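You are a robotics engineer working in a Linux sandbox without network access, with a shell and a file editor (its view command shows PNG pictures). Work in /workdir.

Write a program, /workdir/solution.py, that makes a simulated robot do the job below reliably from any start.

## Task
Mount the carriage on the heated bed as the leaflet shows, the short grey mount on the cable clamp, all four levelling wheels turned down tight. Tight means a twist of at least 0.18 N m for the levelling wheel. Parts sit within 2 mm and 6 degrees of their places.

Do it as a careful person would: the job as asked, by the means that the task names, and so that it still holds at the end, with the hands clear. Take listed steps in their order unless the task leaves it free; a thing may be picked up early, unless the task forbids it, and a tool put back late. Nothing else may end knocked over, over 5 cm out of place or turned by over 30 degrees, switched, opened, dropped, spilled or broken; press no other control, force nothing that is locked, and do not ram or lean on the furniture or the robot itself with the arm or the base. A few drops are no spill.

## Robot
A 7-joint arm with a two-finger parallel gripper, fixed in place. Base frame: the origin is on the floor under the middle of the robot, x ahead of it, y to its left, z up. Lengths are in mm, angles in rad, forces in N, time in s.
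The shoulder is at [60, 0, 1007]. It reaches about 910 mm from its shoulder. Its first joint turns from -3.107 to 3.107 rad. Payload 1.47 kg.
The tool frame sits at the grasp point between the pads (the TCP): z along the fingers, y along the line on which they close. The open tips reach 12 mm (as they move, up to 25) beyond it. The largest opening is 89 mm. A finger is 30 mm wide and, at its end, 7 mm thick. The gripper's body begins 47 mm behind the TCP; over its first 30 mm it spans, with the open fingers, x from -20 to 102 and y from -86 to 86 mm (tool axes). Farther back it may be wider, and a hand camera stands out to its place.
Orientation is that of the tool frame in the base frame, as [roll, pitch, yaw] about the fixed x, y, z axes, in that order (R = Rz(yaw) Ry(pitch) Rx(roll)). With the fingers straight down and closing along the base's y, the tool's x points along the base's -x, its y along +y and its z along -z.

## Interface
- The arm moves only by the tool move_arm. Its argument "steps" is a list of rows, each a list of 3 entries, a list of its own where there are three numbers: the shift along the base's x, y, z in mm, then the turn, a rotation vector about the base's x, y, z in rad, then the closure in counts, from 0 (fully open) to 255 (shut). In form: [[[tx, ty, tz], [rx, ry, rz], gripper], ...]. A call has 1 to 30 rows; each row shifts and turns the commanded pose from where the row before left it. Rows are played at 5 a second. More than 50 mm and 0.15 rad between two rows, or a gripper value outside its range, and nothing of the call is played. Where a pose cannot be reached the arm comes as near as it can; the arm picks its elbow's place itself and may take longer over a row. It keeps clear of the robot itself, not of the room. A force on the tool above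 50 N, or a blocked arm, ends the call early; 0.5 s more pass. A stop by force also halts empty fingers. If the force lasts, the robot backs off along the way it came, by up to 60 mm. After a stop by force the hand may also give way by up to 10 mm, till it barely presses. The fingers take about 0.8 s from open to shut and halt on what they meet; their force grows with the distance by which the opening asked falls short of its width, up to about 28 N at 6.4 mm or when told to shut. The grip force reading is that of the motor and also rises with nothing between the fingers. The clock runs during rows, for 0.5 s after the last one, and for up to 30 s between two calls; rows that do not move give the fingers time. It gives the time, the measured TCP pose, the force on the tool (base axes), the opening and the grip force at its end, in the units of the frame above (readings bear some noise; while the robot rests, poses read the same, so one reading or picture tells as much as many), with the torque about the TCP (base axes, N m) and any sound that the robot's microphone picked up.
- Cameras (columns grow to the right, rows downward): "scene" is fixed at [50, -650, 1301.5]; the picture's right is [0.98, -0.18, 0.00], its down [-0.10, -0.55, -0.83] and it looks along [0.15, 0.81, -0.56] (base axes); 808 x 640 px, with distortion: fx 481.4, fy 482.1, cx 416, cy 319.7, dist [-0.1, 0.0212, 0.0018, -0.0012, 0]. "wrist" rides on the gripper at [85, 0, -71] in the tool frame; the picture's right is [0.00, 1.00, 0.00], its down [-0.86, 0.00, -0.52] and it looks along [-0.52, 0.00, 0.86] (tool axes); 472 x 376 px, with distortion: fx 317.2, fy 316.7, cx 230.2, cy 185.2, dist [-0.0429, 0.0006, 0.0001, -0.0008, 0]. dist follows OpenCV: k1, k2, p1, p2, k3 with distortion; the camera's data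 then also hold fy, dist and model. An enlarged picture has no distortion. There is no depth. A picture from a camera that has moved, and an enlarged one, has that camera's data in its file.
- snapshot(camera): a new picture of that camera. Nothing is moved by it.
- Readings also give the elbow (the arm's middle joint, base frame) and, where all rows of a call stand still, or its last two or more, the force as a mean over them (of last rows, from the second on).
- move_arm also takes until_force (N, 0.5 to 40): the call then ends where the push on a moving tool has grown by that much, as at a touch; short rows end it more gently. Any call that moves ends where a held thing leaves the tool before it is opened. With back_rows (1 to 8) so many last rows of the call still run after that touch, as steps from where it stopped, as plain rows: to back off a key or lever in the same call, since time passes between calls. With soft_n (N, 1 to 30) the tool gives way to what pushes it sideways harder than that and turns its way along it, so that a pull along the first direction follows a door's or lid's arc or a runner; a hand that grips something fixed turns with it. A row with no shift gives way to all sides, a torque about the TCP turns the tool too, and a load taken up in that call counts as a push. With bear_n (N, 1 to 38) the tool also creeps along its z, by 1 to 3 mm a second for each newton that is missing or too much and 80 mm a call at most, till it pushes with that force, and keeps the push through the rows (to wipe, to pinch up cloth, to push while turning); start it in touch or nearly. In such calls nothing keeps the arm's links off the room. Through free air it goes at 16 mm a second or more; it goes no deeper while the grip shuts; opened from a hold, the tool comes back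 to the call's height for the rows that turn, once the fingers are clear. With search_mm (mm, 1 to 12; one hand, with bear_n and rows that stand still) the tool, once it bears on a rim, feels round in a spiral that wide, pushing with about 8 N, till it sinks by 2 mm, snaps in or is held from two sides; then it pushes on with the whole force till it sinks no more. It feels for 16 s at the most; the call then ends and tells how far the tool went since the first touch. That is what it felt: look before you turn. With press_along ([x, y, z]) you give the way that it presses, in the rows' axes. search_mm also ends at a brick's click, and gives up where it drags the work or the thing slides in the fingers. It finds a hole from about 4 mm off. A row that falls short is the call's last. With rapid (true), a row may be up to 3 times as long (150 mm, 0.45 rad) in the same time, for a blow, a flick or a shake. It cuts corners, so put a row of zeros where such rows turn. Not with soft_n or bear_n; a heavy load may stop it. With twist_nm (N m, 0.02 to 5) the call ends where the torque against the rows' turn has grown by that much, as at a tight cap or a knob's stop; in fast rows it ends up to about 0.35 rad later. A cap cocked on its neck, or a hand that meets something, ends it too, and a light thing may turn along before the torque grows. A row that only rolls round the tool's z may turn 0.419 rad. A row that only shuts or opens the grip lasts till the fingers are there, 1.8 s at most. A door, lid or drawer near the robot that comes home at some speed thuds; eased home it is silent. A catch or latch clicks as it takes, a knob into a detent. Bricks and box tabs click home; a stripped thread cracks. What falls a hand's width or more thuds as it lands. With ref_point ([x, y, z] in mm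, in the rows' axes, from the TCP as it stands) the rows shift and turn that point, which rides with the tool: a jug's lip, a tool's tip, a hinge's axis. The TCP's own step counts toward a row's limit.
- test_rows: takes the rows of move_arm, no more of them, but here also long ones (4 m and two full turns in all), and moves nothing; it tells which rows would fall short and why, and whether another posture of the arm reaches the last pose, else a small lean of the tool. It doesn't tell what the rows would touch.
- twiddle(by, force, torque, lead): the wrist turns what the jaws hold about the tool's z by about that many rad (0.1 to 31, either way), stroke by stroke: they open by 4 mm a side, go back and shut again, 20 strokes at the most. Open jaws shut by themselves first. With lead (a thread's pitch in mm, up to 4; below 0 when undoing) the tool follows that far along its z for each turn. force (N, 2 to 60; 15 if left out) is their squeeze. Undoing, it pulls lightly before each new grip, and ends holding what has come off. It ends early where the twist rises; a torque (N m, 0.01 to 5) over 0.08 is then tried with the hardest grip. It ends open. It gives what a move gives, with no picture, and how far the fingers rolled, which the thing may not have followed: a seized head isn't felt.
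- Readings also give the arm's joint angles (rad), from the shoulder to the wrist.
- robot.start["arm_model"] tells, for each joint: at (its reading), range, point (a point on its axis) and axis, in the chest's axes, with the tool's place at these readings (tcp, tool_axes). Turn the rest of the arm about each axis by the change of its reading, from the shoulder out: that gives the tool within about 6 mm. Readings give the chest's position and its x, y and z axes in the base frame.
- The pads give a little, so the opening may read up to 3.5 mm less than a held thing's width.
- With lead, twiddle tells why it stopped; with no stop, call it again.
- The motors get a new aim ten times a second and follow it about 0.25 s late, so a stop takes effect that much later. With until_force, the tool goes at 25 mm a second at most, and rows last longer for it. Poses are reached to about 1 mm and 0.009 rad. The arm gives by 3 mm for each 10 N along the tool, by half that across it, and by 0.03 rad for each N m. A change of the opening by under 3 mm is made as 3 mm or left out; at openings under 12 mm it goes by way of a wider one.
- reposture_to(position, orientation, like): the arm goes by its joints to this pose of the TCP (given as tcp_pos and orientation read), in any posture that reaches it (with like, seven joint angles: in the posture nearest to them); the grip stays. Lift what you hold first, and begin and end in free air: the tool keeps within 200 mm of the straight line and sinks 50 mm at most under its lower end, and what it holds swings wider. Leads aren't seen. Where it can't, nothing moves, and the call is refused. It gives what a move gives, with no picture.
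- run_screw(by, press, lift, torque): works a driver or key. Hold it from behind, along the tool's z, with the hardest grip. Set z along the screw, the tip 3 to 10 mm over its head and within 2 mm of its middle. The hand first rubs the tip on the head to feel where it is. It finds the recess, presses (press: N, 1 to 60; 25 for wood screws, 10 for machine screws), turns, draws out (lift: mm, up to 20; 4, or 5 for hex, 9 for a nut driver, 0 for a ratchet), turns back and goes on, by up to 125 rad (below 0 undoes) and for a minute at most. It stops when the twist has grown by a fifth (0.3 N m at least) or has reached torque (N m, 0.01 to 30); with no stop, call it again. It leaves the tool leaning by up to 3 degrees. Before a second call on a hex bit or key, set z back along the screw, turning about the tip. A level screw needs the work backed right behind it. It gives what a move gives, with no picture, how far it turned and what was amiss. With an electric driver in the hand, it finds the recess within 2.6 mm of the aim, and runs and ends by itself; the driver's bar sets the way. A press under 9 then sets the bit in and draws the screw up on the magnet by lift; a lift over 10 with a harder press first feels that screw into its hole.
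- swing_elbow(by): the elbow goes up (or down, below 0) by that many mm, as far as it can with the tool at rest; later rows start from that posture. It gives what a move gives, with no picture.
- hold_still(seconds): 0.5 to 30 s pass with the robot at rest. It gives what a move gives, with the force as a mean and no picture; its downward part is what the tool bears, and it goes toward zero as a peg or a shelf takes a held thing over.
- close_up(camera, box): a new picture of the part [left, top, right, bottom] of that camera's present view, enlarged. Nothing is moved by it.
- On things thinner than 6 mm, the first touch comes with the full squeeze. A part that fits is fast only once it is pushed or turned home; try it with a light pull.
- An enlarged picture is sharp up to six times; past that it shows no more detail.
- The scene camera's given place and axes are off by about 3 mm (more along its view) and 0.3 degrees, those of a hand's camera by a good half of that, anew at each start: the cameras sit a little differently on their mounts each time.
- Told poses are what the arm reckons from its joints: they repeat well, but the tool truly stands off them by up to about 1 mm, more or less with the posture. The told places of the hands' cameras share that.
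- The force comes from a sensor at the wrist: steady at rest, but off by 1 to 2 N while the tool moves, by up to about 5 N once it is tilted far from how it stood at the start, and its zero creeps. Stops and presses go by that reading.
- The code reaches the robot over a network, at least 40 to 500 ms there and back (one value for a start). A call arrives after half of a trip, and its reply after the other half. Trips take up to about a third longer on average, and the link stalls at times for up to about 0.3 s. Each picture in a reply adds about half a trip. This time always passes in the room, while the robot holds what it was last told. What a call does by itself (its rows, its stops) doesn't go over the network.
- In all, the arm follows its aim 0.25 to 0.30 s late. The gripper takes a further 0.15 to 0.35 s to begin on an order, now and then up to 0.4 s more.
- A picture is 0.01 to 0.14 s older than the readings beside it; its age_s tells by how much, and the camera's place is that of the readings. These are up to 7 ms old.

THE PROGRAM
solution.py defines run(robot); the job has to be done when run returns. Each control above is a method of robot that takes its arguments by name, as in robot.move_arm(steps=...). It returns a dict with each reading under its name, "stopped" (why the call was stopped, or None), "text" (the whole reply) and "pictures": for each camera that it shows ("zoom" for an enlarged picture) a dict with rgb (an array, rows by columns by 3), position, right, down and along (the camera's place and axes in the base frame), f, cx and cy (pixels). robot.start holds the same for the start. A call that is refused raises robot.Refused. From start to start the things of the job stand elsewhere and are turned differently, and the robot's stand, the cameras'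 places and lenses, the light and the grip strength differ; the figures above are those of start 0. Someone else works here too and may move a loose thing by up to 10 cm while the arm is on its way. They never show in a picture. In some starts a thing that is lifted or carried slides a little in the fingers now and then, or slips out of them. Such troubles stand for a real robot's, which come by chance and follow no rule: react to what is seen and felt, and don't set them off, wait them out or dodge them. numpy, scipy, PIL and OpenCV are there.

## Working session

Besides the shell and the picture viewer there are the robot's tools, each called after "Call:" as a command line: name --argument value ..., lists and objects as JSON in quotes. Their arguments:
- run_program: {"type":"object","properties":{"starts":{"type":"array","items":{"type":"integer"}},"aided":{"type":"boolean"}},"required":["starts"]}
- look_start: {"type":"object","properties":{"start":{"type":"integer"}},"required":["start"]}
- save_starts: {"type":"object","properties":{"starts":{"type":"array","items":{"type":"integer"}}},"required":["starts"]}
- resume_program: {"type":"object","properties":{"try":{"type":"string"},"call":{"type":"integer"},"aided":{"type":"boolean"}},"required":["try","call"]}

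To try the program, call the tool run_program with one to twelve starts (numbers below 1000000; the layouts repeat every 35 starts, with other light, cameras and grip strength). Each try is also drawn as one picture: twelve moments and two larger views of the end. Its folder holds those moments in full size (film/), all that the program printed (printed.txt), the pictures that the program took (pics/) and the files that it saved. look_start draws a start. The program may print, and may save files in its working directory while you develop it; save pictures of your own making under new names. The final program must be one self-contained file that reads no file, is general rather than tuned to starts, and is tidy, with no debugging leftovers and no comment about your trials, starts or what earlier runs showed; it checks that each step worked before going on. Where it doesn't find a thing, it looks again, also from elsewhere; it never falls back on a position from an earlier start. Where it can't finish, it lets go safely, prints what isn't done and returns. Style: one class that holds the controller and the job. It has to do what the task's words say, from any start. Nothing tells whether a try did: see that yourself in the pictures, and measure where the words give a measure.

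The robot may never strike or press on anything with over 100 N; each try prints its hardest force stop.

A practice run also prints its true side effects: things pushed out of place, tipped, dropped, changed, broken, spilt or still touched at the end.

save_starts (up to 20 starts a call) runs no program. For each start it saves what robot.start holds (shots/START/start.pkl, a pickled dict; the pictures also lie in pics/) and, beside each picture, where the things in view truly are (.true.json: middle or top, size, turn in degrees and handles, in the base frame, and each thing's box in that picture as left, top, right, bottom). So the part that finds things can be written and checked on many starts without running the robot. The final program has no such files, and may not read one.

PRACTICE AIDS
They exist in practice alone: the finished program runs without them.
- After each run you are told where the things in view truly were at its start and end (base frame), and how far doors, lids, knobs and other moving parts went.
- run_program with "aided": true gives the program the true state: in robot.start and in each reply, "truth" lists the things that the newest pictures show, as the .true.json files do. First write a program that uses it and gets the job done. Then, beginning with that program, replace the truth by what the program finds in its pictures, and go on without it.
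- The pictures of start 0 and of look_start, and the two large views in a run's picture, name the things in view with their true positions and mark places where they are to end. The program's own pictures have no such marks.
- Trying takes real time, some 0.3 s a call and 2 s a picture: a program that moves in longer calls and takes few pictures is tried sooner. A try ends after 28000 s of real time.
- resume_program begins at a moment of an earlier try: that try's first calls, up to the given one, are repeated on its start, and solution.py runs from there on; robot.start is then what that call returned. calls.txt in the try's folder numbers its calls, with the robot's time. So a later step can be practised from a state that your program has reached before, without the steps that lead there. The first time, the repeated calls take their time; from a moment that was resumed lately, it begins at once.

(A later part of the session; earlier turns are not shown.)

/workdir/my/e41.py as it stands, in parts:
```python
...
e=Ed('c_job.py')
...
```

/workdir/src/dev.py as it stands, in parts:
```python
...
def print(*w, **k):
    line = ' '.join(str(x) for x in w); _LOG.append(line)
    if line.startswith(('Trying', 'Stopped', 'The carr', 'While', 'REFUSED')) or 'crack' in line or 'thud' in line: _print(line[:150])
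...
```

```bash
cd /workdir; grep -v "^   #" runs/036_start78/log.txt | sed -n '/height carriage/,$p' | cut -c1-900 | head -120; python3 - <<'P'
import pickle,numpy as np,glob
for run in ['036_start78']+sorted(d.split('/')[1] for d in glob.glob('runs/03[24]_*')):
    st,calls=pickle.load(open(f'/workdir/runs/{run}/calls.pkl','rb'))
    g=[r['gripper_force'] for n,kw,r in calls if n=='move_arm' and kw['steps'][0][2]==255 and 34<r['opening']<40]
    print(run,np.median(g))
P
```

```text
 347.4 #212 height carriage [-0.12  0.63 -0.22] [ 0. -0. -0.] 0.77 0.78
 353.7 #216 measure levelling wheel [342.14 652.66 740.55] lean 0.0 q 0.88 share 1.0 score 0.64
 360.1 #219 again [ 0.19 -0.11  0.14] 0.88 headroom 93.84 lean 0.0 38.0 cost 0.0 room 20.0 20.0
 365.5 #222 gripped 38.0 short -0.03
 365.5 #223 in hand [ 0.37  0.01 27.27] 0.89
 370.9 #225 grasp 38.0 moved 0.1 0.84
 370.9 #226 track [-0.28 -0.34 -0.  ] -44.9 0.97
 370.9 #226 screw [0.08 0.23 0.  ] 0.93
 373.3 #227 settled [-0.03  0.15 10.24]
 375.2 #228 lowered [-0.34 -0.11  5.24] [0.3, 0.3, 0.1] True
 385.5 #231 thread 2.49 depth 3.66 [2.3, 1.6, 2.0] [0.03, 0.05, -0.03]
 391.2 #234 wheel [ 0.89 -0.7   4.85] 0.0 0.83 [ 0.53  0.84  0.51  1.37 -0.43  1.04 -2.27]
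 404.5 #240 wheel [-0.33  1.06  4.33] 0.0 0.83 [ 0.51  0.84  0.53  1.38 -0.45  1.04 -2.27]
 420.1 #247 wheel [-0.72 -0.34  3.56] 0.0 0.84 [ 0.52  0.85  0.52  1.37 -0.45  1.05 -2.26]
 434.3 #252 wheel [0.49 0.15 2.98] 0.0 0.84 [ 0.52  0.84  0.52  1.38 -0.44  1.04 -2.26]
 447.2 #258 wheel [-0.61 -0.28  2.17] 0.0 0.84 [ 0.53  0.84  0.51  1.38 -0.44  1.03 -2.27]
 461.1 #263 wheel [0.17 0.06 1.74] 0.01 0.84 [ 0.53  0.84  0.5   1.38 -0.43  1.03 -2.27]
 474.4 #268 wheel [-0.27 -0.04  0.66] 0.01 0.83 [ 0.52  0.85  0.52  1.37 -0.45  1.04 -2.26]
 498.0 #283 not yet tight [0.1  0.06 0.08 0.1  0.14 0.13 0.15 0.18 0.13 0.03 0.16 0.21 0.12]
 503.7 #286 wheel [ 1.08 -0.34  0.37] 0.0 0.84 [ 0.51  0.85  0.54  1.38 -0.46  1.03 -2.21]
 576.0 #337 not yet tight [ 0.1   0.06  0.08  0.1   0.14  0.13  0.15  0.18  0.13  0.03  0.16  0.21  0.12  0.2   0.17  0.12  0.02  0.16  0.17  0.13  0.01  0.22  0.18  0.13  0.    0.13  0.23  0.12  0.09  0.11  0.22  0.16  0.03  0.11  0.25  0.18
  0.11  0.    0.27  0.14  0.12  0.06  0.28  0.22  0.13 -0.08  0.07  0.09  0.1   0.2   0.12  0.04  0.21  0.22  0.15  0.03  0.21  0.19  0.14  0.03  0.19  0.23]
 581.8 #340 wheel [ 1.02 -0.19  0.71] 0.0 0.82 [ 0.52  0.84  0.51  1.39 -0.45  1.02 -2.21]
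 599.0 #352 TIGHT [ 0.1   0.06  0.08  0.1   0.14  0.13  0.15  0.18  0.13  0.03  0.16  0.21  0.12  0.2   0.17  0.12  0.02  0.16  0.17  0.13  0.01  0.22  0.18  0.13  0.    0.13  0.23  0.12  0.09  0.11  0.22  0.16  0.03  0.11  0.25  0.18
  0.11  0.    0.27  0.14  0.12  0.06  0.28  0.22  0.13 -0.08  0.07  0.09  0.1   0.2   0.12  0.04  0.21  0.22  0.15  0.03  0.21  0.19  0.14  0.03  0.19  0.23  0.23  0.2   0.12  0.03  0.21  0.22  0.12  0.01  0.21  0.21]
 602.1 #355 track [ 1.75 -0.18 -0.  ] -47.0 0.96
 602.1 #356 height levelling wheel [-0.61  0.28  1.09] [0.   0.   0.27] 0.89 1.0
 608.3 #360 measure levelling wheel [510.25 196.29 740.49] lean 0.0 q 0.93 share 1.0 score 0.62
 615.3 #363 again [ 0.15 -0.    0.11] 0.88 headroom 290.51 lean 0.0 38.0 cost 0.0 room 7.05 20.0
 622.3 #368 gripped 38.0 short -0.74
 622.3 #369 in hand [ 0.28  0.09 26.61] 0.89
 627.2 #371 grasp 38.0 moved 0.03 0.88
 627.2 #372 track [0.03 0.42 0.  ] -47.16 1.0
 627.2 #372 screw [0.14 0.06 0.  ] 0.93
 629.8 #373 settled [ 0.32 -0.21 11.01]
 631.5 #374 lowered [ 0.12 -0.01  5.11] [0.1, 0.4, 0.5] True
 641.8 #377 thread 2.47 depth 3.59 [-0.2, 0.5, 2.8] [-0.01, 0.05, 0.02]
 647.5 #380 wheel [-0.13  0.06  4.5 ] 0.0 0.85 [ 0.38  0.51  0.57  1.93 -0.38  0.81 -2.17]
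 659.7 #385 wheel [-0.28  0.08  3.99] 0.0 0.86 [ 0.37  0.51  0.58  1.93 -0.38  0.81 -2.18]
 671.4 #390 wheel [ 0.26 -0.04  3.39] 0.0 0.85 [ 0.36  0.52  0.59  1.93 -0.39  0.82 -2.17]
 683.2 #395 wheel [-0.22 -0.11  2.58] 0.0 0.85 [ 0.38  0.51  0.57  1.94 -0.37  0.8  -2.18]
 694.9 #400 wheel [ 0.08 -0.21  2.19] 0.0 0.86 [ 0.37  0.52  0.58  1.93 -0.39  0.81 -2.17]
 708.8 #405 wheel [0.06 0.03 1.5 ] 0.0 0.84 [ 0.36  0.52  0.58  1.94 -0.39  0.8  -2.17]
 723.7 #411 wheel [-0.52  0.04  0.65] 0.0 0.85 [ 0.36  0.52  0.59  1.94 -0.4   0.79 -2.16]
 746.6 #426 not yet tight [ 0.16  0.17  0.14  0.14  0.06 -0.01  0.19  0.19  0.08  0.02  0.2   0.17  0.12]
 752.4 #429 wheel [0.61 0.45 0.37] 0.0 0.86 [ 0.35  0.53  0.6   1.93 -0.41  0.81 -2.18]
 825.6 #481 not yet tight [ 0.16  0.17  0.14  0.14  0.06 -0.01  0.19  0.19  0.08  0.02  0.2   0.17  0.12  0.2   0.17  0.05  0.1   0.2   0.15  0.08  0.1   0.2   0.19  0.08  0.01  0.18  0.17  0.16  0.05  0.13  0.16  0.08  0.07  0.13  0.12  0.09
  0.13  0.08  0.08  0.17  0.25  0.18  0.06  0.14  0.19  0.14  0.07  0.12  0.25  0.15  0.05  0.15  0.2   0.12  0.07  0.13  0.2   0.12 -0.01  0.16  0.21  0.16]
 831.3 #484 wheel [-0.24 -0.02  0.28] 0.0 0.86 [ 0.37  0.52  0.58  1.94 -0.39  0.79 -2.2 ]
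 897.9 #531 TIGHT [ 0.16  0.17  0.14  0.14  0.06 -0.01  0.19  0.19  0.08  0.02  0.2   0.17  0.12  0.2   0.17  0.05  0.1   0.2   0.15  0.08  0.1   0.2   0.19  0.08  0.01  0.18  0.17  0.16  0.05  0.13  0.16  0.08  0.07  0.13  0.12  0.09
  0.13  0.08  0.08  0.17  0.25  0.18  0.06  0.14  0.19  0.14  0.07  0.12  0.25  0.15  0.05  0.15  0.2   0.12  0.07  0.13  0.2   0.12 -0.01  0.16  0.21  0.16  0.22  0.07  0.07  0.18  0.22  0.17 -0.01  0.06  0.08  0.2
  0.11  0.01  0.17  0.2   0.12  0.03  0.19  0.15  0.14 -0.02  0.25  0.18  0.14  0.01  0.19  0.18  0.1   0.    0.18  0.22  0.14  0.04  0.25  0.2   0.12 -0.01  0.15  0.18  0.11  0.03  0.25  0.2   0.13  0.03  0.25  0.21]
 901.5 #534 track [ 0.32 -0.79 -0.  ] -46.71 0.97
 901.5 #535 height levelling wheel [ 0.37 -0.4   1.25] [ 0.   -0.   -0.08] 0.84 1.0
 906.9 #539 measure levelling wheel [320.48 496.8  740.51] lean 0.0 q 0.92 share 1.0 score 0.62
 913.1 #542 again [-0.19  0.36  0.15] 0.84 headroom 181.75 lean 0.0 38.0 cost 0.0 room 20.0 20.0
 918.2 #545 gripped 37.7 short 0.51
 918.2 #546 in hand [-0.16  0.15 27.92] 0.85
 927.1 #549 grasp 37.7 moved 0.07 0.87
 927.1 #550 track [-0.23 -0.21 -0.  ] -46.7 0.99
 927.1 #550 screw [ 0.05 -0.   -0.  ] 0.94
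 932.1 #553 settled [-0.22  0.04 11.09]
 933.9 #554 lowered [0.42 0.24 5.09] [0.7, 0.4, 0.4] True
 944.2 #557 thread 2.5 depth 3.81 [-1.2, 2.0, 3.2] [0.05, 0.09, 0.03]
 950.9 #560 wheel [ 0.07 -0.31  4.66] 0.0 0.87 [ 0.23  0.47  0.45  1.95 -0.29  0.78 -2.31]
 965.4 #566 wheel [0.01 0.33 4.2 ] 0.0 0.87 [ 0.21  0.48  0.47  1.95 -0.3   0.78 -2.3 ]
 979.2 #572 wheel [ 0.05 -0.13  3.57] 0.0 0.88 [ 0.22  0.47  0.47  1.95 -0.3   0.78 -2.3 ]
 993.8 #578 wheel [-0.15 -0.13  2.73] 0.0 0.88 [ 0.2   0.48  0.48  1.95 -0.3   0.79 -2.3 ]
1005.9 #583 wheel [0.11 0.55 2.31] 0.0 0.87 [ 0.22  0.48  0.47  1.94 -0.3   0.79 -2.3 ]
1017.9 #588 wheel [-0.12 -0.08  1.48] 0.0 0.87 [ 0.23  0.47  0.45  1.96 -0.29  0.77 -2.3 ]
1029.7 #593 wheel [ 0.12 -0.23  0.77] 0.0 0.88 [ 0.2   0.48  0.48  1.95 -0.31  0.78 -2.29]
1061.5 #615 not yet tight [0.06 0.09 0.12 0.14 0.17 0.15 0.13 0.02 0.16 0.17 0.13 0.04 0.14 0.14 0.14 0.09 0.14 0.22 0.14]
1067.4 #618 wheel [-0.75  0.31  0.34] 0.0 0.88 [ 0.2   0.49  0.48  1.95 -0.32  0.78 -2.22]
1142.2 #670 not yet tight [0.06 0.09 0.12 0.14 0.17 0.15 0.13 0.02 0.16 0.17 0.13 0.04 0.14 0.14 0.14 0.09 0.14 0.22 0.14 0.16 0.19 0.1  0.08 0.29 0.17 0.09 0.04 0.22 0.14 0.11 0.05 0.27 0.19 0.07 0.1  0.13 0.26 0.09 0.08 0.07 0.18 0.18 0.07
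 0.12 0.08 0.07 0.07 0.09 0.09 0.09 0.14 0.15 0.14 0.08 0.13 0.28 0.17 0.04 0.08 0.26 0.17 0.02 0.07 0.16 0.14 0.1  0.12 0.21]
1147.9 #673 wheel [-0.12 -0.14  0.27] 0.0 0.88 [ 0.22  0.48  0.46  1.95 -0.3   0.78 -2.24]
1180.3 #695 TIGHT [ 0.06  0.09  0.12  0.14  0.17  0.15  0.13  0.02  0.16  0.17  0.13  0.04  0.14  0.14  0.14  0.09  0.14  0.22  0.14  0.16  0.19  0.1   0.08  0.29  0.17  0.09  0.04  0.22  0.14  0.11  0.05  0.27  0.19  0.07  0.1   0.13
  0.26  0.09  0.08  0.07  0.18  0.18  0.07  0.12  0.08  0.07  0.07  0.09  0.09  0.09  0.14  0.15  0.14  0.08  0.13  0.28  0.17  0.04  0.08  0.26  0.17  0.02  0.07  0.16  0.14  0.1   0.12  0.21  0.2   0.17  0.14  0.01
  0.18  0.21  0.13  0.02  0.22  0.16  0.13  0.04  0.26  0.2   0.09  0.    0.18  0.19  0.09 -0.09  0.27]
1183.5 #698 track [ 0.11  0.2  -0.  ] -47.31 0.99
1183.5 #699 height levelling wheel [0.06 0.42 1.14] [ 0.   -0.    0.25] 0.91 1.0
1188.9 #703 measure levelling wheel [316.07 349.02 740.52] lean 0.0 q 0.91 share 1.0 score 0.61
1195.3 #706 again [ 0.28 -0.06  0.1 ] 0.89 headroom 279.81 lean 0.0 38.0 cost 0.0 room 20.0 20.0
1200.0 #709 gripped 37.7 short 0.64
1200.0 #710 in hand [ 0.12 -0.05 27.35] 0.88
1204.7 #712 grasp 37.7 moved 0.05 0.85
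1204.7 #713 track [-0.83 -0.06 -0.  ] -47.23 0.98
1204.7 #713 screw [ 0.32 -0.2   0.  ] 0.93
1208.6 #715 settled [ 0.14  0.18 11.57]
1210.8 #716 lowered [0.93 0.32 4.97] [0.9, 0.3, 0.1] True
1221.1 #719 thread 2.43 depth 3.93 [1.5, -0.9, 4.4] [0.07, 0.01, 0.02]
1227.2 #722 wheel [0.42 0.45 4.53] 0.0 0.85 [ 0.35  0.81  0.44  1.41 -0.37  1.   -2.27]
1241.3 #729 wheel [ 0.08 -0.26  4.11] 0.0 0.85 [ 0.35  0.81  0.43  1.4  -0.36  1.01 -2.27]
1253.8 #734 wheel [ 0.18 -0.02  3.36] 0.0 0.85 [ 0.36  0.81  0.43  1.4  -0.36  1.01 -2.28]
1265.7 #739 wheel [-0.27 -0.16  2.54] 0.0 0.85 [ 0.34  0.82  0.45  1.39 -0.38  1.02 -2.26]
1279.3 #744 wheel [0.15 0.02 2.21] 0.0 0.84 [ 0.35  0.82  0.44  1.4  -0.38  1.01 -2.26]
1291.4 #749 wheel [-0.08  0.14  1.63] 0.0 0.86 [ 0.36  0.81  0.43  1.39 -0.37  1.01 -2.27]
1303.1 #754 wheel [-0.   -0.12  1.06] 0.0 0.86 [ 0.36  0.82  0.43  1.39 -0.37  1.02 -2.27]
1325.2 #767 not yet tight [0.05 0.06 0.12 0.23 0.18 0.09 0.09 0.04 0.07 0.25 0.05]
1331.1 #770 wheel [-0.01  0.08  0.36] 0.0 0.86 [ 0.36  0.81  0.43  1.4  -0.36  1.   -2.26]
1402.8 #820 not yet tight [ 0.05  0.06  0.12  0.23  0.18  0.09  0.09  0.04  0.07  0.25  0.05  0.2   0.11  0.09  0.1   0.28  0.18  0.1   0.02  0.22  0.14  0.11  0.    0.2   0.18  0.11 -0.02  0.24  0.08  0.15  0.04  0.19  0.    0.02  0.14  0.02
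  0.19  0.23  0.16  0.03  0.17  0.2   0.13  0.    0.21  0.16  0.   -0.01  0.23  0.16  0.15  0.03  0.2   0.22  0.14  0.02  0.18  0.19  0.13  0.02]
1408.6 #823 wheel [-0.09 -0.2   0.53] 0.0 0.84 [ 0.34  0.82  0.45  1.4  -0.39  1.01 -2.25]
1482.0 #874 not yet tight [ 0.05  0.06  0.12  0.23  0.18  0.09  0.09  0.04  0.07  0.25  0.05  0.2   0.11  0.09  0.1   0.28  0.18  0.1   0.02  0.22  0.14  0.11  0.    0.2   0.18  0.11 -0.02  0.24  0.08  0.15  0.04  0.19  0.    0.02  0.14  0.02
  0.19  0.23  0.16  0.03  0.17  0.2   0.13  0.    0.21  0.16  0.   -0.01  0.23  0.16  0.15  0.03  0.2   0.22  0.14  0.02  0.18  0.19  0.13  0.02  0.15 -0.01  0.17  0.19  0.12  0.02  0.18  0.22  0.12  0.    0.16  0.18
  0.14  0.01  0.17  0.16  0.13  0.01  0.16  0.15  0.14 -0.04  0.16  0.16  0.04 -0.02  0.12  0.19  0.11  0.04  0.15  0.23  0.18  0.06  0.13  0.19  0.11  0.06  0.14  0.15  0.12  0.03  0.14  0.2   0.13  0.07  0.15  0.22
  0.07]
1487.7 #877 wheel [0.27 0.2  0.35] 0.0 0.86 [ 0.35  0.82  0.45  1.39 -0.38  1.02 -2.26]
1511.9 #894 TIGHT [ 0.05  0.06  0.12  0.23  0.18  0.09  0.09  0.04  0.07  0.25  0.05  0.2   0.11  0.09  0.1   0.28  0.18  0.1   0.02  0.22  0.14  0.11  0.    0.2   0.18  0.11 -0.02  0.24  0.08  0.15  0.04  0.19  0.    0.02  0.14  0.02
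  0.19  0.23  0.16  0.03  0.17  0.2   0.13  0.    0.21  0.16  0.   -0.01  0.23  0.16  0.15  0.03  0.2   0.22  0.14  0.02  0.18  0.19  0.13  0.02  0.15 -0.01  0.17  0.19  0.12  0.02  0.18  0.22  0.12  0.    0.16  0.18
  0.14  0.01  0.17  0.16  0.13  0.01  0.16  0.15  0.14 -0.04  0.16  0.16  0.04 -0.02  0.12  0.19  0.11  0.04  0.15  0.23  0.18  0.06  0.13  0.19  0.11  0.06  0.14  0.15  0.12  0.03  0.14  0.2   0.13  0.07  0.15  0.22
  0.07  0.18  0.13  0.04  0.15  0.17  0.13  0.    0.19  0.18  0.11 -0.01  0.19  0.21  0.14  0.01  0.2 ]
1515.0 #897 track [-0.5  -0.16 -0.  ] -47.33 0.99
1515.0 #898 height levelling wheel [0.06 0.48 0.81] [-0.    0.   -0.01] 0.91 1.0
The carriage is mounted and all four wheels are tight.
1520.2 #901 track [ 0.05 -0.44  0.  ] -47.19 1.0
1520.2 #901 square 3.58 -2.12
1532.3 #908 turned 81.9 [1.4, -2.3, 0.5] [0.15, 0.33, 0.19]
1536.0 #911 track [-0.32 -0.51  0.  ] -45.06 0.99
1536.0 #911 square 0.61 0.01
036_start78 20.8
032_start56 27.7
032_start57 24.8
032_start58 27.7
032_start59 23.7
032_start60 21.9
032_start61 26.8
032_start62 27.7
032_start63 27.7
032_start64 27.8
032_start65 27.7
032_start66 26.7
032_start67 27.8
034_start61 26.8
034_start66 26.8
034_start68 23.7
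034_start69 23.8
034_start70 24.7
034_start71 27.8
```

```bash
cd /workdir; python3 - <<'P'
import pickle,numpy as np,glob,re
res={}
for f in sorted(glob.glob('runs/*/calls.pkl')):
    run=f.split('/')[1]
    try: st,calls=pickle.load(open(f,'rb'))
    except Exception as e: continue
    g=[r['gripper_force'] for n,kw,r in calls if n=='move_arm' and isinstance(r,dict) and kw['steps'][0][2]==255 and 14<r['opening']<40]
    if not g: continue
    free=[r['ft_torque'][2] for n,kw,r in calls if n=='move_arm' and isinstance(r,dict) and kw['steps'][0][2]!=255 and r['tcp_pos'][2]>850]
    try: t=open(f.replace('calls.pkl','log.txt')).read()
    except: t=''
    out=[]
    for m in re.finditer(r'TIGHT \[([^\]]*)\]',t):
        v=[float(x) for x in m.group(1).split()]
        out.append((len(v),max(v)))
    s=int(re.search(r'start(\d+)',run).group(1))
    res[s]=(round(float(np.median(g)),1),run,round(float(np.abs(free).max()),2) if free else None,out)
for s,v in sorted(res.items(),key=lambda e:e[1][0]): print(s,*v)
P
grep -l twiddle runs/*/calls.txt | head
```

```text
54 19.8 028_start54 0.03 []
49 20.8 027_start49 0.02 []
78 20.8 036_start78 0.02 [(72, 0.28), (108, 0.25), (89, 0.29), (125, 0.28)]
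8 21.8 020_start8 0.11 []
19 21.8 025_start19 0.02 []
60 21.9 032_start60 0.01 [(30, 0.33), (37, 0.29), (39, 0.3), (33, 0.31)]
42 22.8 027_start42 0.01 []
68 23.7 034_start68 0.02 [(12, 0.3), (21, 0.33), (27, 0.32), (25, 0.35)]
17 23.8 014_start17 0.02 []
59 23.8 032_start59 0.02 [(26, 0.29), (36, 0.3), (39, 0.32), (49, 0.31)]
69 23.8 034_start69 0.05 [(28, 0.37), (29, 0.33), (28, 0.34), (24, 0.35)]
70 24.7 034_start70 0.02 [(23, 0.33), (19, 0.42), (31, 0.33), (13, 0.37)]
30 24.8 031_start30 0.04 []
57 24.8 032_start57 0.02 [(17, 0.33), (30, 0.33), (34, 0.36), (36, 0.33)]
7 24.9 014_start7 0.02 []
3 24.9 016_start3 0.06 []
9 26.8 020_start9 0.03 []
61 26.8 034_start61 0.03 [(22, 0.36), (21, 0.36), (33, 0.35), (20, 0.41)]
66 26.8 034_start66 0.01 [(16, 0.36), (26, 0.32), (21, 0.35), (19, 0.34)]
13 27.6 015_start13 0.01 []
20 27.7 015_start20 0.02 []
4 27.7 016_start4 0.03 []
12 27.7 021_start12 0.52 []
22 27.7 018_start22 0.01 []
37 27.7 025_start37 0.04 []
40 27.7 025_start40 0.03 []
48 27.7 026_start48 0.01 []
35 27.7 027_start35 0.03 []
39 27.7 027_start39 0.02 []
41 27.7 027_start41 0.02 []
51 27.7 027_start51 0.06 []
63 27.7 032_start63 0.01 [(17, 0.39), (18, 0.42), (25, 0.32), (20, 0.45)]
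65 27.7 032_start65 0.02 [(32, 0.38), (40, 0.39), (31, 0.35), (36, 0.31)]
11 27.8 015_start11 0.02 []
1 27.8 015_start1 0.02 []
5 27.8 015_start5 0.03 []
0 27.8 016_start0 0.01 []
2 27.8 016_start2 0.03 []
6 27.8 017_start6 0.06 []
14 27.8 021_start14 0.1 []
15 27.8 021_start15 0.06 []
16 27.8 018_start16 0.02 []
18 27.8 025_start18 0.02 []
21 27.8 018_start21 0.01 []
43 27.8 026_start43 0.04 []
38 27.8 027_start38 0.02 []
44 27.8 027_start44 0.06 []
45 27.8 027_start45 0.02 []
46 27.8 027_start46 0.08 []
47 27.8 027_start47 0.02 []
50 27.8 027_start50 0.01 []
53 27.8 028_start53 0.02 []
55 27.8 028_start55 0.01 []
25 27.8 031_start25 0.02 []
56 27.8 032_start56 0.03 [(16, 0.44), (17, 0.4), (21, 0.4), (14, 0.41)]
58 27.8 032_start58 0.02 [(20, 0.42), (17, 0.31), (24, 0.38), (18, 0.33)]
62 27.8 032_start62 0.05 [(18, 0.43), (20, 0.37), (26, 0.35), (22, 0.36)]
64 27.8 032_start64 0.01 [(20, 0.32), (18, 0.39), (21, 0.39), (20, 0.33)]
67 27.8 032_start67 0.02 [(19, 0.32), (23, 0.37), (24, 0.36), (25, 0.38)]
71 27.8 034_start71 0.02 [(20, 0.37), (26, 0.33), (27, 0.37), (16, 0.39)]
10 27.9 020_start10 0.6 []
36 27.9 026_start36 0.06 []
52 27.9 026_start52 0.03 []
runs/009_start7/calls.txt
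runs/024_start18/calls.txt
```

```bash
cd /workdir; for r in 028_start54 027_start49 020_start8 025_start19; do echo $r; grep -h -i -A3 "tight" runs/$r/log.txt | grep -i -v "^   #" | grep -i -E "tight|^ +[-0]" | cut -c1-330 | tail -22; tail -1 runs/$r/calls.txt; done; grep -n twiddle runs/009_start7/calls.txt runs/024_start18/calls.txt | head; grep -n -i -B2 -A12 twiddle runs/024_start18/solution.py | head -70; cat runs/024_start18/printed.txt | cut -c1-260 | head -50
```

```text
028_start54
630 1100.5 s move_arm
027_start49
622 1239.1 s move_arm
020_start8
1078 2104.2 s move_arm
025_start19
636 1181.7 s move_arm
runs/009_start7/calls.txt:194:194 231.8 s twiddle
runs/009_start7/calls.txt:196:196 262.6 s twiddle
runs/009_start7/calls.txt:198:198 306.0 s twiddle
runs/009_start7/calls.txt:200:200 369.1 s twiddle
runs/009_start7/calls.txt:202:202 418.8 s twiddle
runs/009_start7/calls.txt:204:204 421.0 s twiddle
runs/024_start18/calls.txt:422:422 654.5 s twiddle
runs/024_start18/calls.txt:424:424 669.1 s twiddle
runs/024_start18/calls.txt:426:426 687.0 s twiddle
22-        print(tw,'t0',t0,'turned %.0f'%((r['joint angles'][6]-j)*57.3),r['ft_torque'][2],bool(r['stopped']),a,truth(),flush=True)
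23-    for tq in (0.2,0.3,0.4):
24:        r=robot.twiddle(by=1.5,force=60,torque=tq,lead=0.8)
25:        print('twiddle',tq,extra(r),r['tcp_pos'],r['gripper_force'],truth(),flush=True)
start 0.223 (28.0, [-46.0], 782.0)
0.06 t0 -0.01 turned 48 -0.05 True (28.0, [-46.0], 782.0) (-23.0, [-46.0], 781.0)
0.06 t0 0.01 turned 0 -0.05 True (-23.0, [-46.0], 781.0) (-24.0, [-46.0], 781.0)
0.1 t0 -0.02 turned 5 -0.08 True (-24.0, [-46.0], 781.0) (-29.0, [-46.0], 781.0)
0.1 t0 0.01 turned 5 -0.14 True (-29.0, [-46.0], 781.0) (-34.0, [-46.0], 781.0)
0.14 t0 -0.01 turned 6 -0.12 True (-34.0, [-46.0], 781.0) (-40.0, [-46.0], 781.0)
0.14 t0 -0.06 turned 2 -0.17 True (-40.0, [-46.0], 781.0) (-43.0, [-46.0], 781.0)
0.18 t0 -0.02 turned 2 -0.16 True (-43.0, [-46.0], 781.0) (-45.0, [-46.0], 781.0)
0.18 t0 -0.05 turned 2 -0.23 True (-45.0, [-46.0], 781.0) (-46.0, [-46.0], 781.0)
0.18 t0 0.03 turned 2 -0.18 True (-45.0, [-45.0], 781.0) (-47.0, [-45.0], 781.0)
0.22 t0 -0.02 turned 4 -0.16 True (-46.0, [-45.0], 781.0) (-48.0, [-45.0], 781.0)
0.22 t0 0.01 turned 9 -0.09 True (-48.0, [-45.0], 781.0) (-52.0, [-45.0], 781.0)
0.22 t0 -0.02 turned 7 -0.24 True (-52.0, [-45.0], 781.0) (-52.0, [-45.0], 781.0)
0.26 t0 -0.05 turned 12 -0.09 True (-52.0, [-45.0], 781.0) (-57.0, [-46.0], 781.0)
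0.26 t0 0.0 turned 5 -0.23 True (-56.0, [-45.0], 781.0) (-62.0, [-46.0], 781.0)
0.3 t0 0.01 turned 1 -0.09 True (-62.0, [-45.0], 781.0) (-64.0, [-46.0], 781.0)
0.3 t0 0.08 turned 6 -0.05 True (-64.0, [-46.0], 781.0) (-69.0, [-46.0], 781.0)
twiddle 0.2 ['fingers rolled: 0.0', 'strokes: 2', 'stopped: the twist at the wrist rose to the torque asked for'] [466.3, 281.4, 808.0] 0.1 (-73.0, [-47.0], 781.0)
twiddle 0.3 ['fingers rolled: 0.017', 'strokes: 2', 'stopped: the twist at the wrist rose to the torque asked for'] [466.0, 281.8, 808.0] 0.1 (-80.0, [-47.0], 781.0)
twiddle 0.4 ['fingers rolled: 1.501', 'strokes: 3'] [465.9, 281.8, 807.9] 0.0 (-86.0, [-47.0], 781.0)grep: runs/028_start54/log.txt: No such file or directory
grep: runs/027_start49/log.txt: No such file or directory
grep: runs/020_start8/log.txt: No such file or directory
grep: runs/025_start19/log.txt: No such file or directory
```

```bash
cd /workdir; for r in 028_start54 027_start49 020_start8 025_start19; do echo $r; grep -c "0.85" runs/$r/solution.py; grep -n "TIGHT" runs/$r/solution.py | head -4; grep -h -A2 "TIGHT" runs/$r/printed.txt | grep -E "TIGHT|^ +[-0]" | cut -c1-330 | tail -12; done; python3 - <<'P'
import pickle,numpy as np,glob,re
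np.set_printoptions(precision=2,suppress=True,linewidth=200)
rows=[]
for f in sorted(glob.glob('/workdir/runs/0[23]*/calls.pkl')):
    run=f.split('/')[-2]
    if int(run[:3])<25: continue
    st,calls=pickle.load(open(f,'rb'))
    c=[(kw,r) for n,kw,r in calls if n=='move_arm' and isinstance(r,dict) and kw['steps'][0][2]==255 and 33<r['opening']<40 and len(kw['steps'])==3 and abs(kw['steps'][0][1][2])>0.04]
    if len(c)<20: continue
    t=np.array([r['ft_torque'][2] for kw,r in c]); g=np.median([r['gripper_force'] for kw,r in c])
    rows.append((g,run,len(t),t.mean(),np.percentile(t,90),t.max()))
for r in sorted(rows): print('%.1f %s n %d mean %.3f p90 %.2f max %.2f'%r)
P
```

```text
028_start54
3
764:TIGHT = 0.18            # N m
1564:            if np.clip(np.array(twists) - TIGHT, 0, 0.12).sum() > 0.85:
1565:                self.log("TIGHT", np.array(twists))
 484.6 #295 TIGHT [0.08 0.05 0.11 0.14 0.17 0.19 0.3  0.12 0.19 0.15 0.22 0.22 0.19 0.12 0.33 0.27 0.12 0.1  0.16 0.28 0.22 0.18 0.09 0.3  0.18 0.18 0.08 0.31 0.24]
 703.5 #412 TIGHT [0.05 0.1  0.14 0.24 0.24 0.18 0.17 0.14 0.27 0.26 0.15 0.08 0.22 0.21 0.25 0.2  0.19 0.15 0.09 0.28 0.28 0.18 0.08 0.22 0.27 0.19 0.11 0.2  0.19 0.15 0.14 0.22]
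 888.8 #514 TIGHT [0.14 0.08 0.16 0.1  0.2  0.24 0.16 0.22 0.25 0.18 0.07 0.23 0.07 0.23 0.13 0.18 0.18 0.12 0.27 0.2  0.2  0.09 0.27 0.23 0.19 0.12 0.17 0.31 0.23 0.11 0.09 0.24 0.25]
1071.7 #611 TIGHT [0.12 0.24 0.16 0.1  0.26 0.25 0.19 0.13 0.2  0.28 0.22 0.15 0.16 0.28 0.23 0.15 0.13 0.21 0.07 0.16 0.27 0.2  0.12 0.25 0.19 0.17 0.13 0.23 0.34]
027_start49
3
760:TIGHT = 0.18
1558:            if np.clip(np.array(twists) - TIGHT, 0, 0.12).sum() > 0.85:
1559:                self.log("TIGHT", np.array(twists))
 584.8 #302 TIGHT [0.04 0.05 0.12 0.1  0.14 0.18 0.22 0.22 0.12 0.23 0.22 0.24 0.18 0.17 0.14 0.21 0.24 0.25 0.16 0.1  0.31 0.16 0.15 0.08 0.19 0.21 0.19 0.03 0.27 0.15 0.22 0.09 0.26 0.26]
 811.5 #415 TIGHT [0.05 0.16 0.23 0.19 0.18 0.12 0.06 0.06 0.18 0.24 0.13 0.08 0.17 0.09 0.15 0.24 0.22 0.12 0.15 0.25 0.2  0.11 0.15 0.33 0.24 0.18 0.09 0.17 0.12 0.14 0.09 0.22 0.21 0.21 0.09 0.22 0.21 0.23 0.16 0.19 0.26 0.23]
1018.7 #512 TIGHT [0.09 0.02 0.13 0.17 0.12 0.17 0.23 0.22 0.15 0.17 0.12 0.26 0.25 0.12 0.1  0.28 0.27 0.19 0.17 0.16 0.04 0.25 0.21 0.15 0.13 0.23 0.23 0.19 0.17 0.06 0.24 0.24 0.19 0.07 0.29]
1227.7 #615 TIGHT [0.21 0.21 0.13 0.08 0.21 0.24 0.17 0.14 0.19 0.14 0.19 0.23 0.17 0.11 0.12 0.13 0.2  0.16 0.02 0.24 0.21 0.07 0.04 0.18 0.23 0.11 0.03 0.26 0.27 0.14 0.08 0.26 0.23 0.24 0.12 0.16 0.23 0.15 0.1  0.2  0.23]
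020_start8
1
743:TIGHT = 0.18
1479:            if sum(twist > TIGHT + 0.07 for twist in twists) >= 2 or sum(twist > TIGHT + 0.03 for twist in twists) >= 5:
1480:                self.log("TIGHT", np.array(twists))
1327.4 #712 TIGHT [0.09 0.13 0.1  0.22 0.2  0.27 0.27]
1501.0 #795 TIGHT [0.04 0.11 0.11 0.25 0.3  0.27]
1728.1 #902 TIGHT [0.1  0.07 0.11 0.17 0.18 0.13 0.36 0.2  0.13 0.14 0.22 0.18 0.24 0.14 0.3 ]
2094.0 #1071 TIGHT [0.08 0.2  0.2  0.26 0.25 0.16 0.1  0.26]
025_start19
3
747:TIGHT = 0.18
1519:            if np.clip(np.array(twists) - TIGHT, 0, 0.12).sum() > 0.85:
1520:                self.log("TIGHT", np.array(twists))
 511.1 #288 TIGHT [0.1  0.09 0.09 0.09 0.17 0.2  0.25 0.18 0.27 0.22 0.08 0.17 0.25 0.22 0.05 0.15 0.19 0.22 0.15 0.14 0.24 0.18 0.12 0.15 0.36 0.21 0.12 0.13 0.26 0.19 0.17 0.14 0.27 0.21 0.19 0.06 0.28]
 767.2 #415 TIGHT [0.07 0.1  0.09 0.19 0.11 0.22 0.28 0.18 0.13 0.16 0.25 0.14 0.07 0.11 0.18 0.26 0.28 0.23 0.16 0.07 0.18 0.21 0.28 0.16 0.09 0.27 0.27 0.18 0.08 0.22 0.25]
 976.8 #527 TIGHT [0.09 0.09 0.13 0.13 0.15 0.15 0.24 0.26 0.2  0.12 0.03 0.24 0.23 0.26 0.27 0.21 0.18 0.06 0.28 0.22 0.08 0.05 0.17 0.26 0.15 0.08 0.2  0.23 0.1  0.05 0.07 0.09 0.17 0.31]
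1169.3 #628 TIGHT [0.19 0.21 0.29 0.2  0.12 0.14 0.23 0.17 0.1  0.32 0.19 0.15 0.13 0.24 0.2  0.14 0.07 0.28 0.23 0.14 0.02 0.27 0.2  0.2  0.07 0.28 0.22]
19.7 028_start54 n 123 mean 0.184 p90 0.27 max 0.34
20.8 036_start78 n 394 mean 0.129 p90 0.22 max 0.29
20.9 027_start49 n 152 mean 0.171 p90 0.25 max 0.33
21.7 025_start19 n 129 mean 0.175 p90 0.27 max 0.36
21.9 032_start60 n 139 mean 0.165 p90 0.26 max 0.33
22.8 027_start42 n 99 mean 0.198 p90 0.30 max 0.36
23.5 034_start68 n 85 mean 0.194 p90 0.31 max 0.35
23.6 033_start69 n 125 mean 0.178 p90 0.28 max 0.36
23.7 032_start59 n 150 mean 0.162 p90 0.26 max 0.32
23.7 034_start69 n 109 mean 0.186 p90 0.30 max 0.37
23.8 033_start68 n 97 mean 0.195 p90 0.31 max 0.36
24.6 031_start30 n 88 mean 0.195 p90 0.29 max 0.36
24.6 034_start70 n 86 mean 0.196 p90 0.30 max 0.42
24.8 032_start57 n 117 mean 0.181 p90 0.29 max 0.36
26.7 033_start61 n 85 mean 0.198 p90 0.32 max 0.41
26.8 032_start66 n 95 mean 0.204 p90 0.32 max 0.44
26.8 033_start66 n 87 mean 0.201 p90 0.30 max 0.39
26.8 034_start66 n 82 mean 0.198 p90 0.31 max 0.36
26.9 032_start61 n 102 mean 0.181 p90 0.31 max 0.41
26.9 034_start61 n 96 mean 0.193 p90 0.34 max 0.41
27.6 025_start40 n 104 mean 0.176 p90 0.29 max 0.34
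27.6 027_start35 n 65 mean 0.232 p90 0.37 max 0.40
27.6 027_start38 n 74 mean 0.210 p90 0.34 max 0.45
27.6 027_start41 n 110 mean 0.180 p90 0.28 max 0.39
27.6 027_start51 n 76 mean 0.218 p90 0.34 max 0.43
27.6 027_start39 n 72 mean 0.216 p90 0.35 max 0.42
27.7 025_start18 n 96 mean 0.192 p90 0.32 max 0.38
27.7 025_start37 n 102 mean 0.188 p90 0.29 max 0.42
27.7 025_start43 n 111 mean 0.181 p90 0.31 max 0.43
27.7 026_start48 n 71 mean 0.225 p90 0.34 max 0.44
27.7 027_start45 n 95 mean 0.195 p90 0.29 max 0.40
27.7 027_start50 n 92 mean 0.197 p90 0.31 max 0.39
27.7 028_start53 n 92 mean 0.197 p90 0.31 max 0.39
27.7 032_start63 n 80 mean 0.211 p90 0.37 max 0.45
27.7 032_start65 n 139 mean 0.166 p90 0.29 max 0.39
27.8 026_start43 n 114 mean 0.176 p90 0.29 max 0.37
27.8 027_start47 n 86 mean 0.207 p90 0.33 max 0.41
27.8 032_start62 n 86 mean 0.195 p90 0.33 max 0.43
27.8 027_start44 n 67 mean 0.225 p90 0.34 max 0.42
27.8 028_start55 n 79 mean 0.204 p90 0.35 max 0.45
27.8 031_start25 n 89 mean 0.199 p90 0.32 max 0.41
27.8 032_start56 n 68 mean 0.229 p90 0.37 max 0.44
27.8 032_start58 n 79 mean 0.207 p90 0.31 max 0.42
27.8 032_start64 n 79 mean 0.209 p90 0.33 max 0.39
27.8 032_start67 n 91 mean 0.196 p90 0.30 max 0.38
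27.8 034_start71 n 89 mean 0.196 p90 0.31 max 0.39
27.9 026_start36 n 111 mean 0.178 p90 0.30 max 0.36
27.9 026_start52 n 78 mean 0.207 p90 0.30 max 0.40
27.9 027_start46 n 86 mean 0.201 p90 0.31 max 0.39
```

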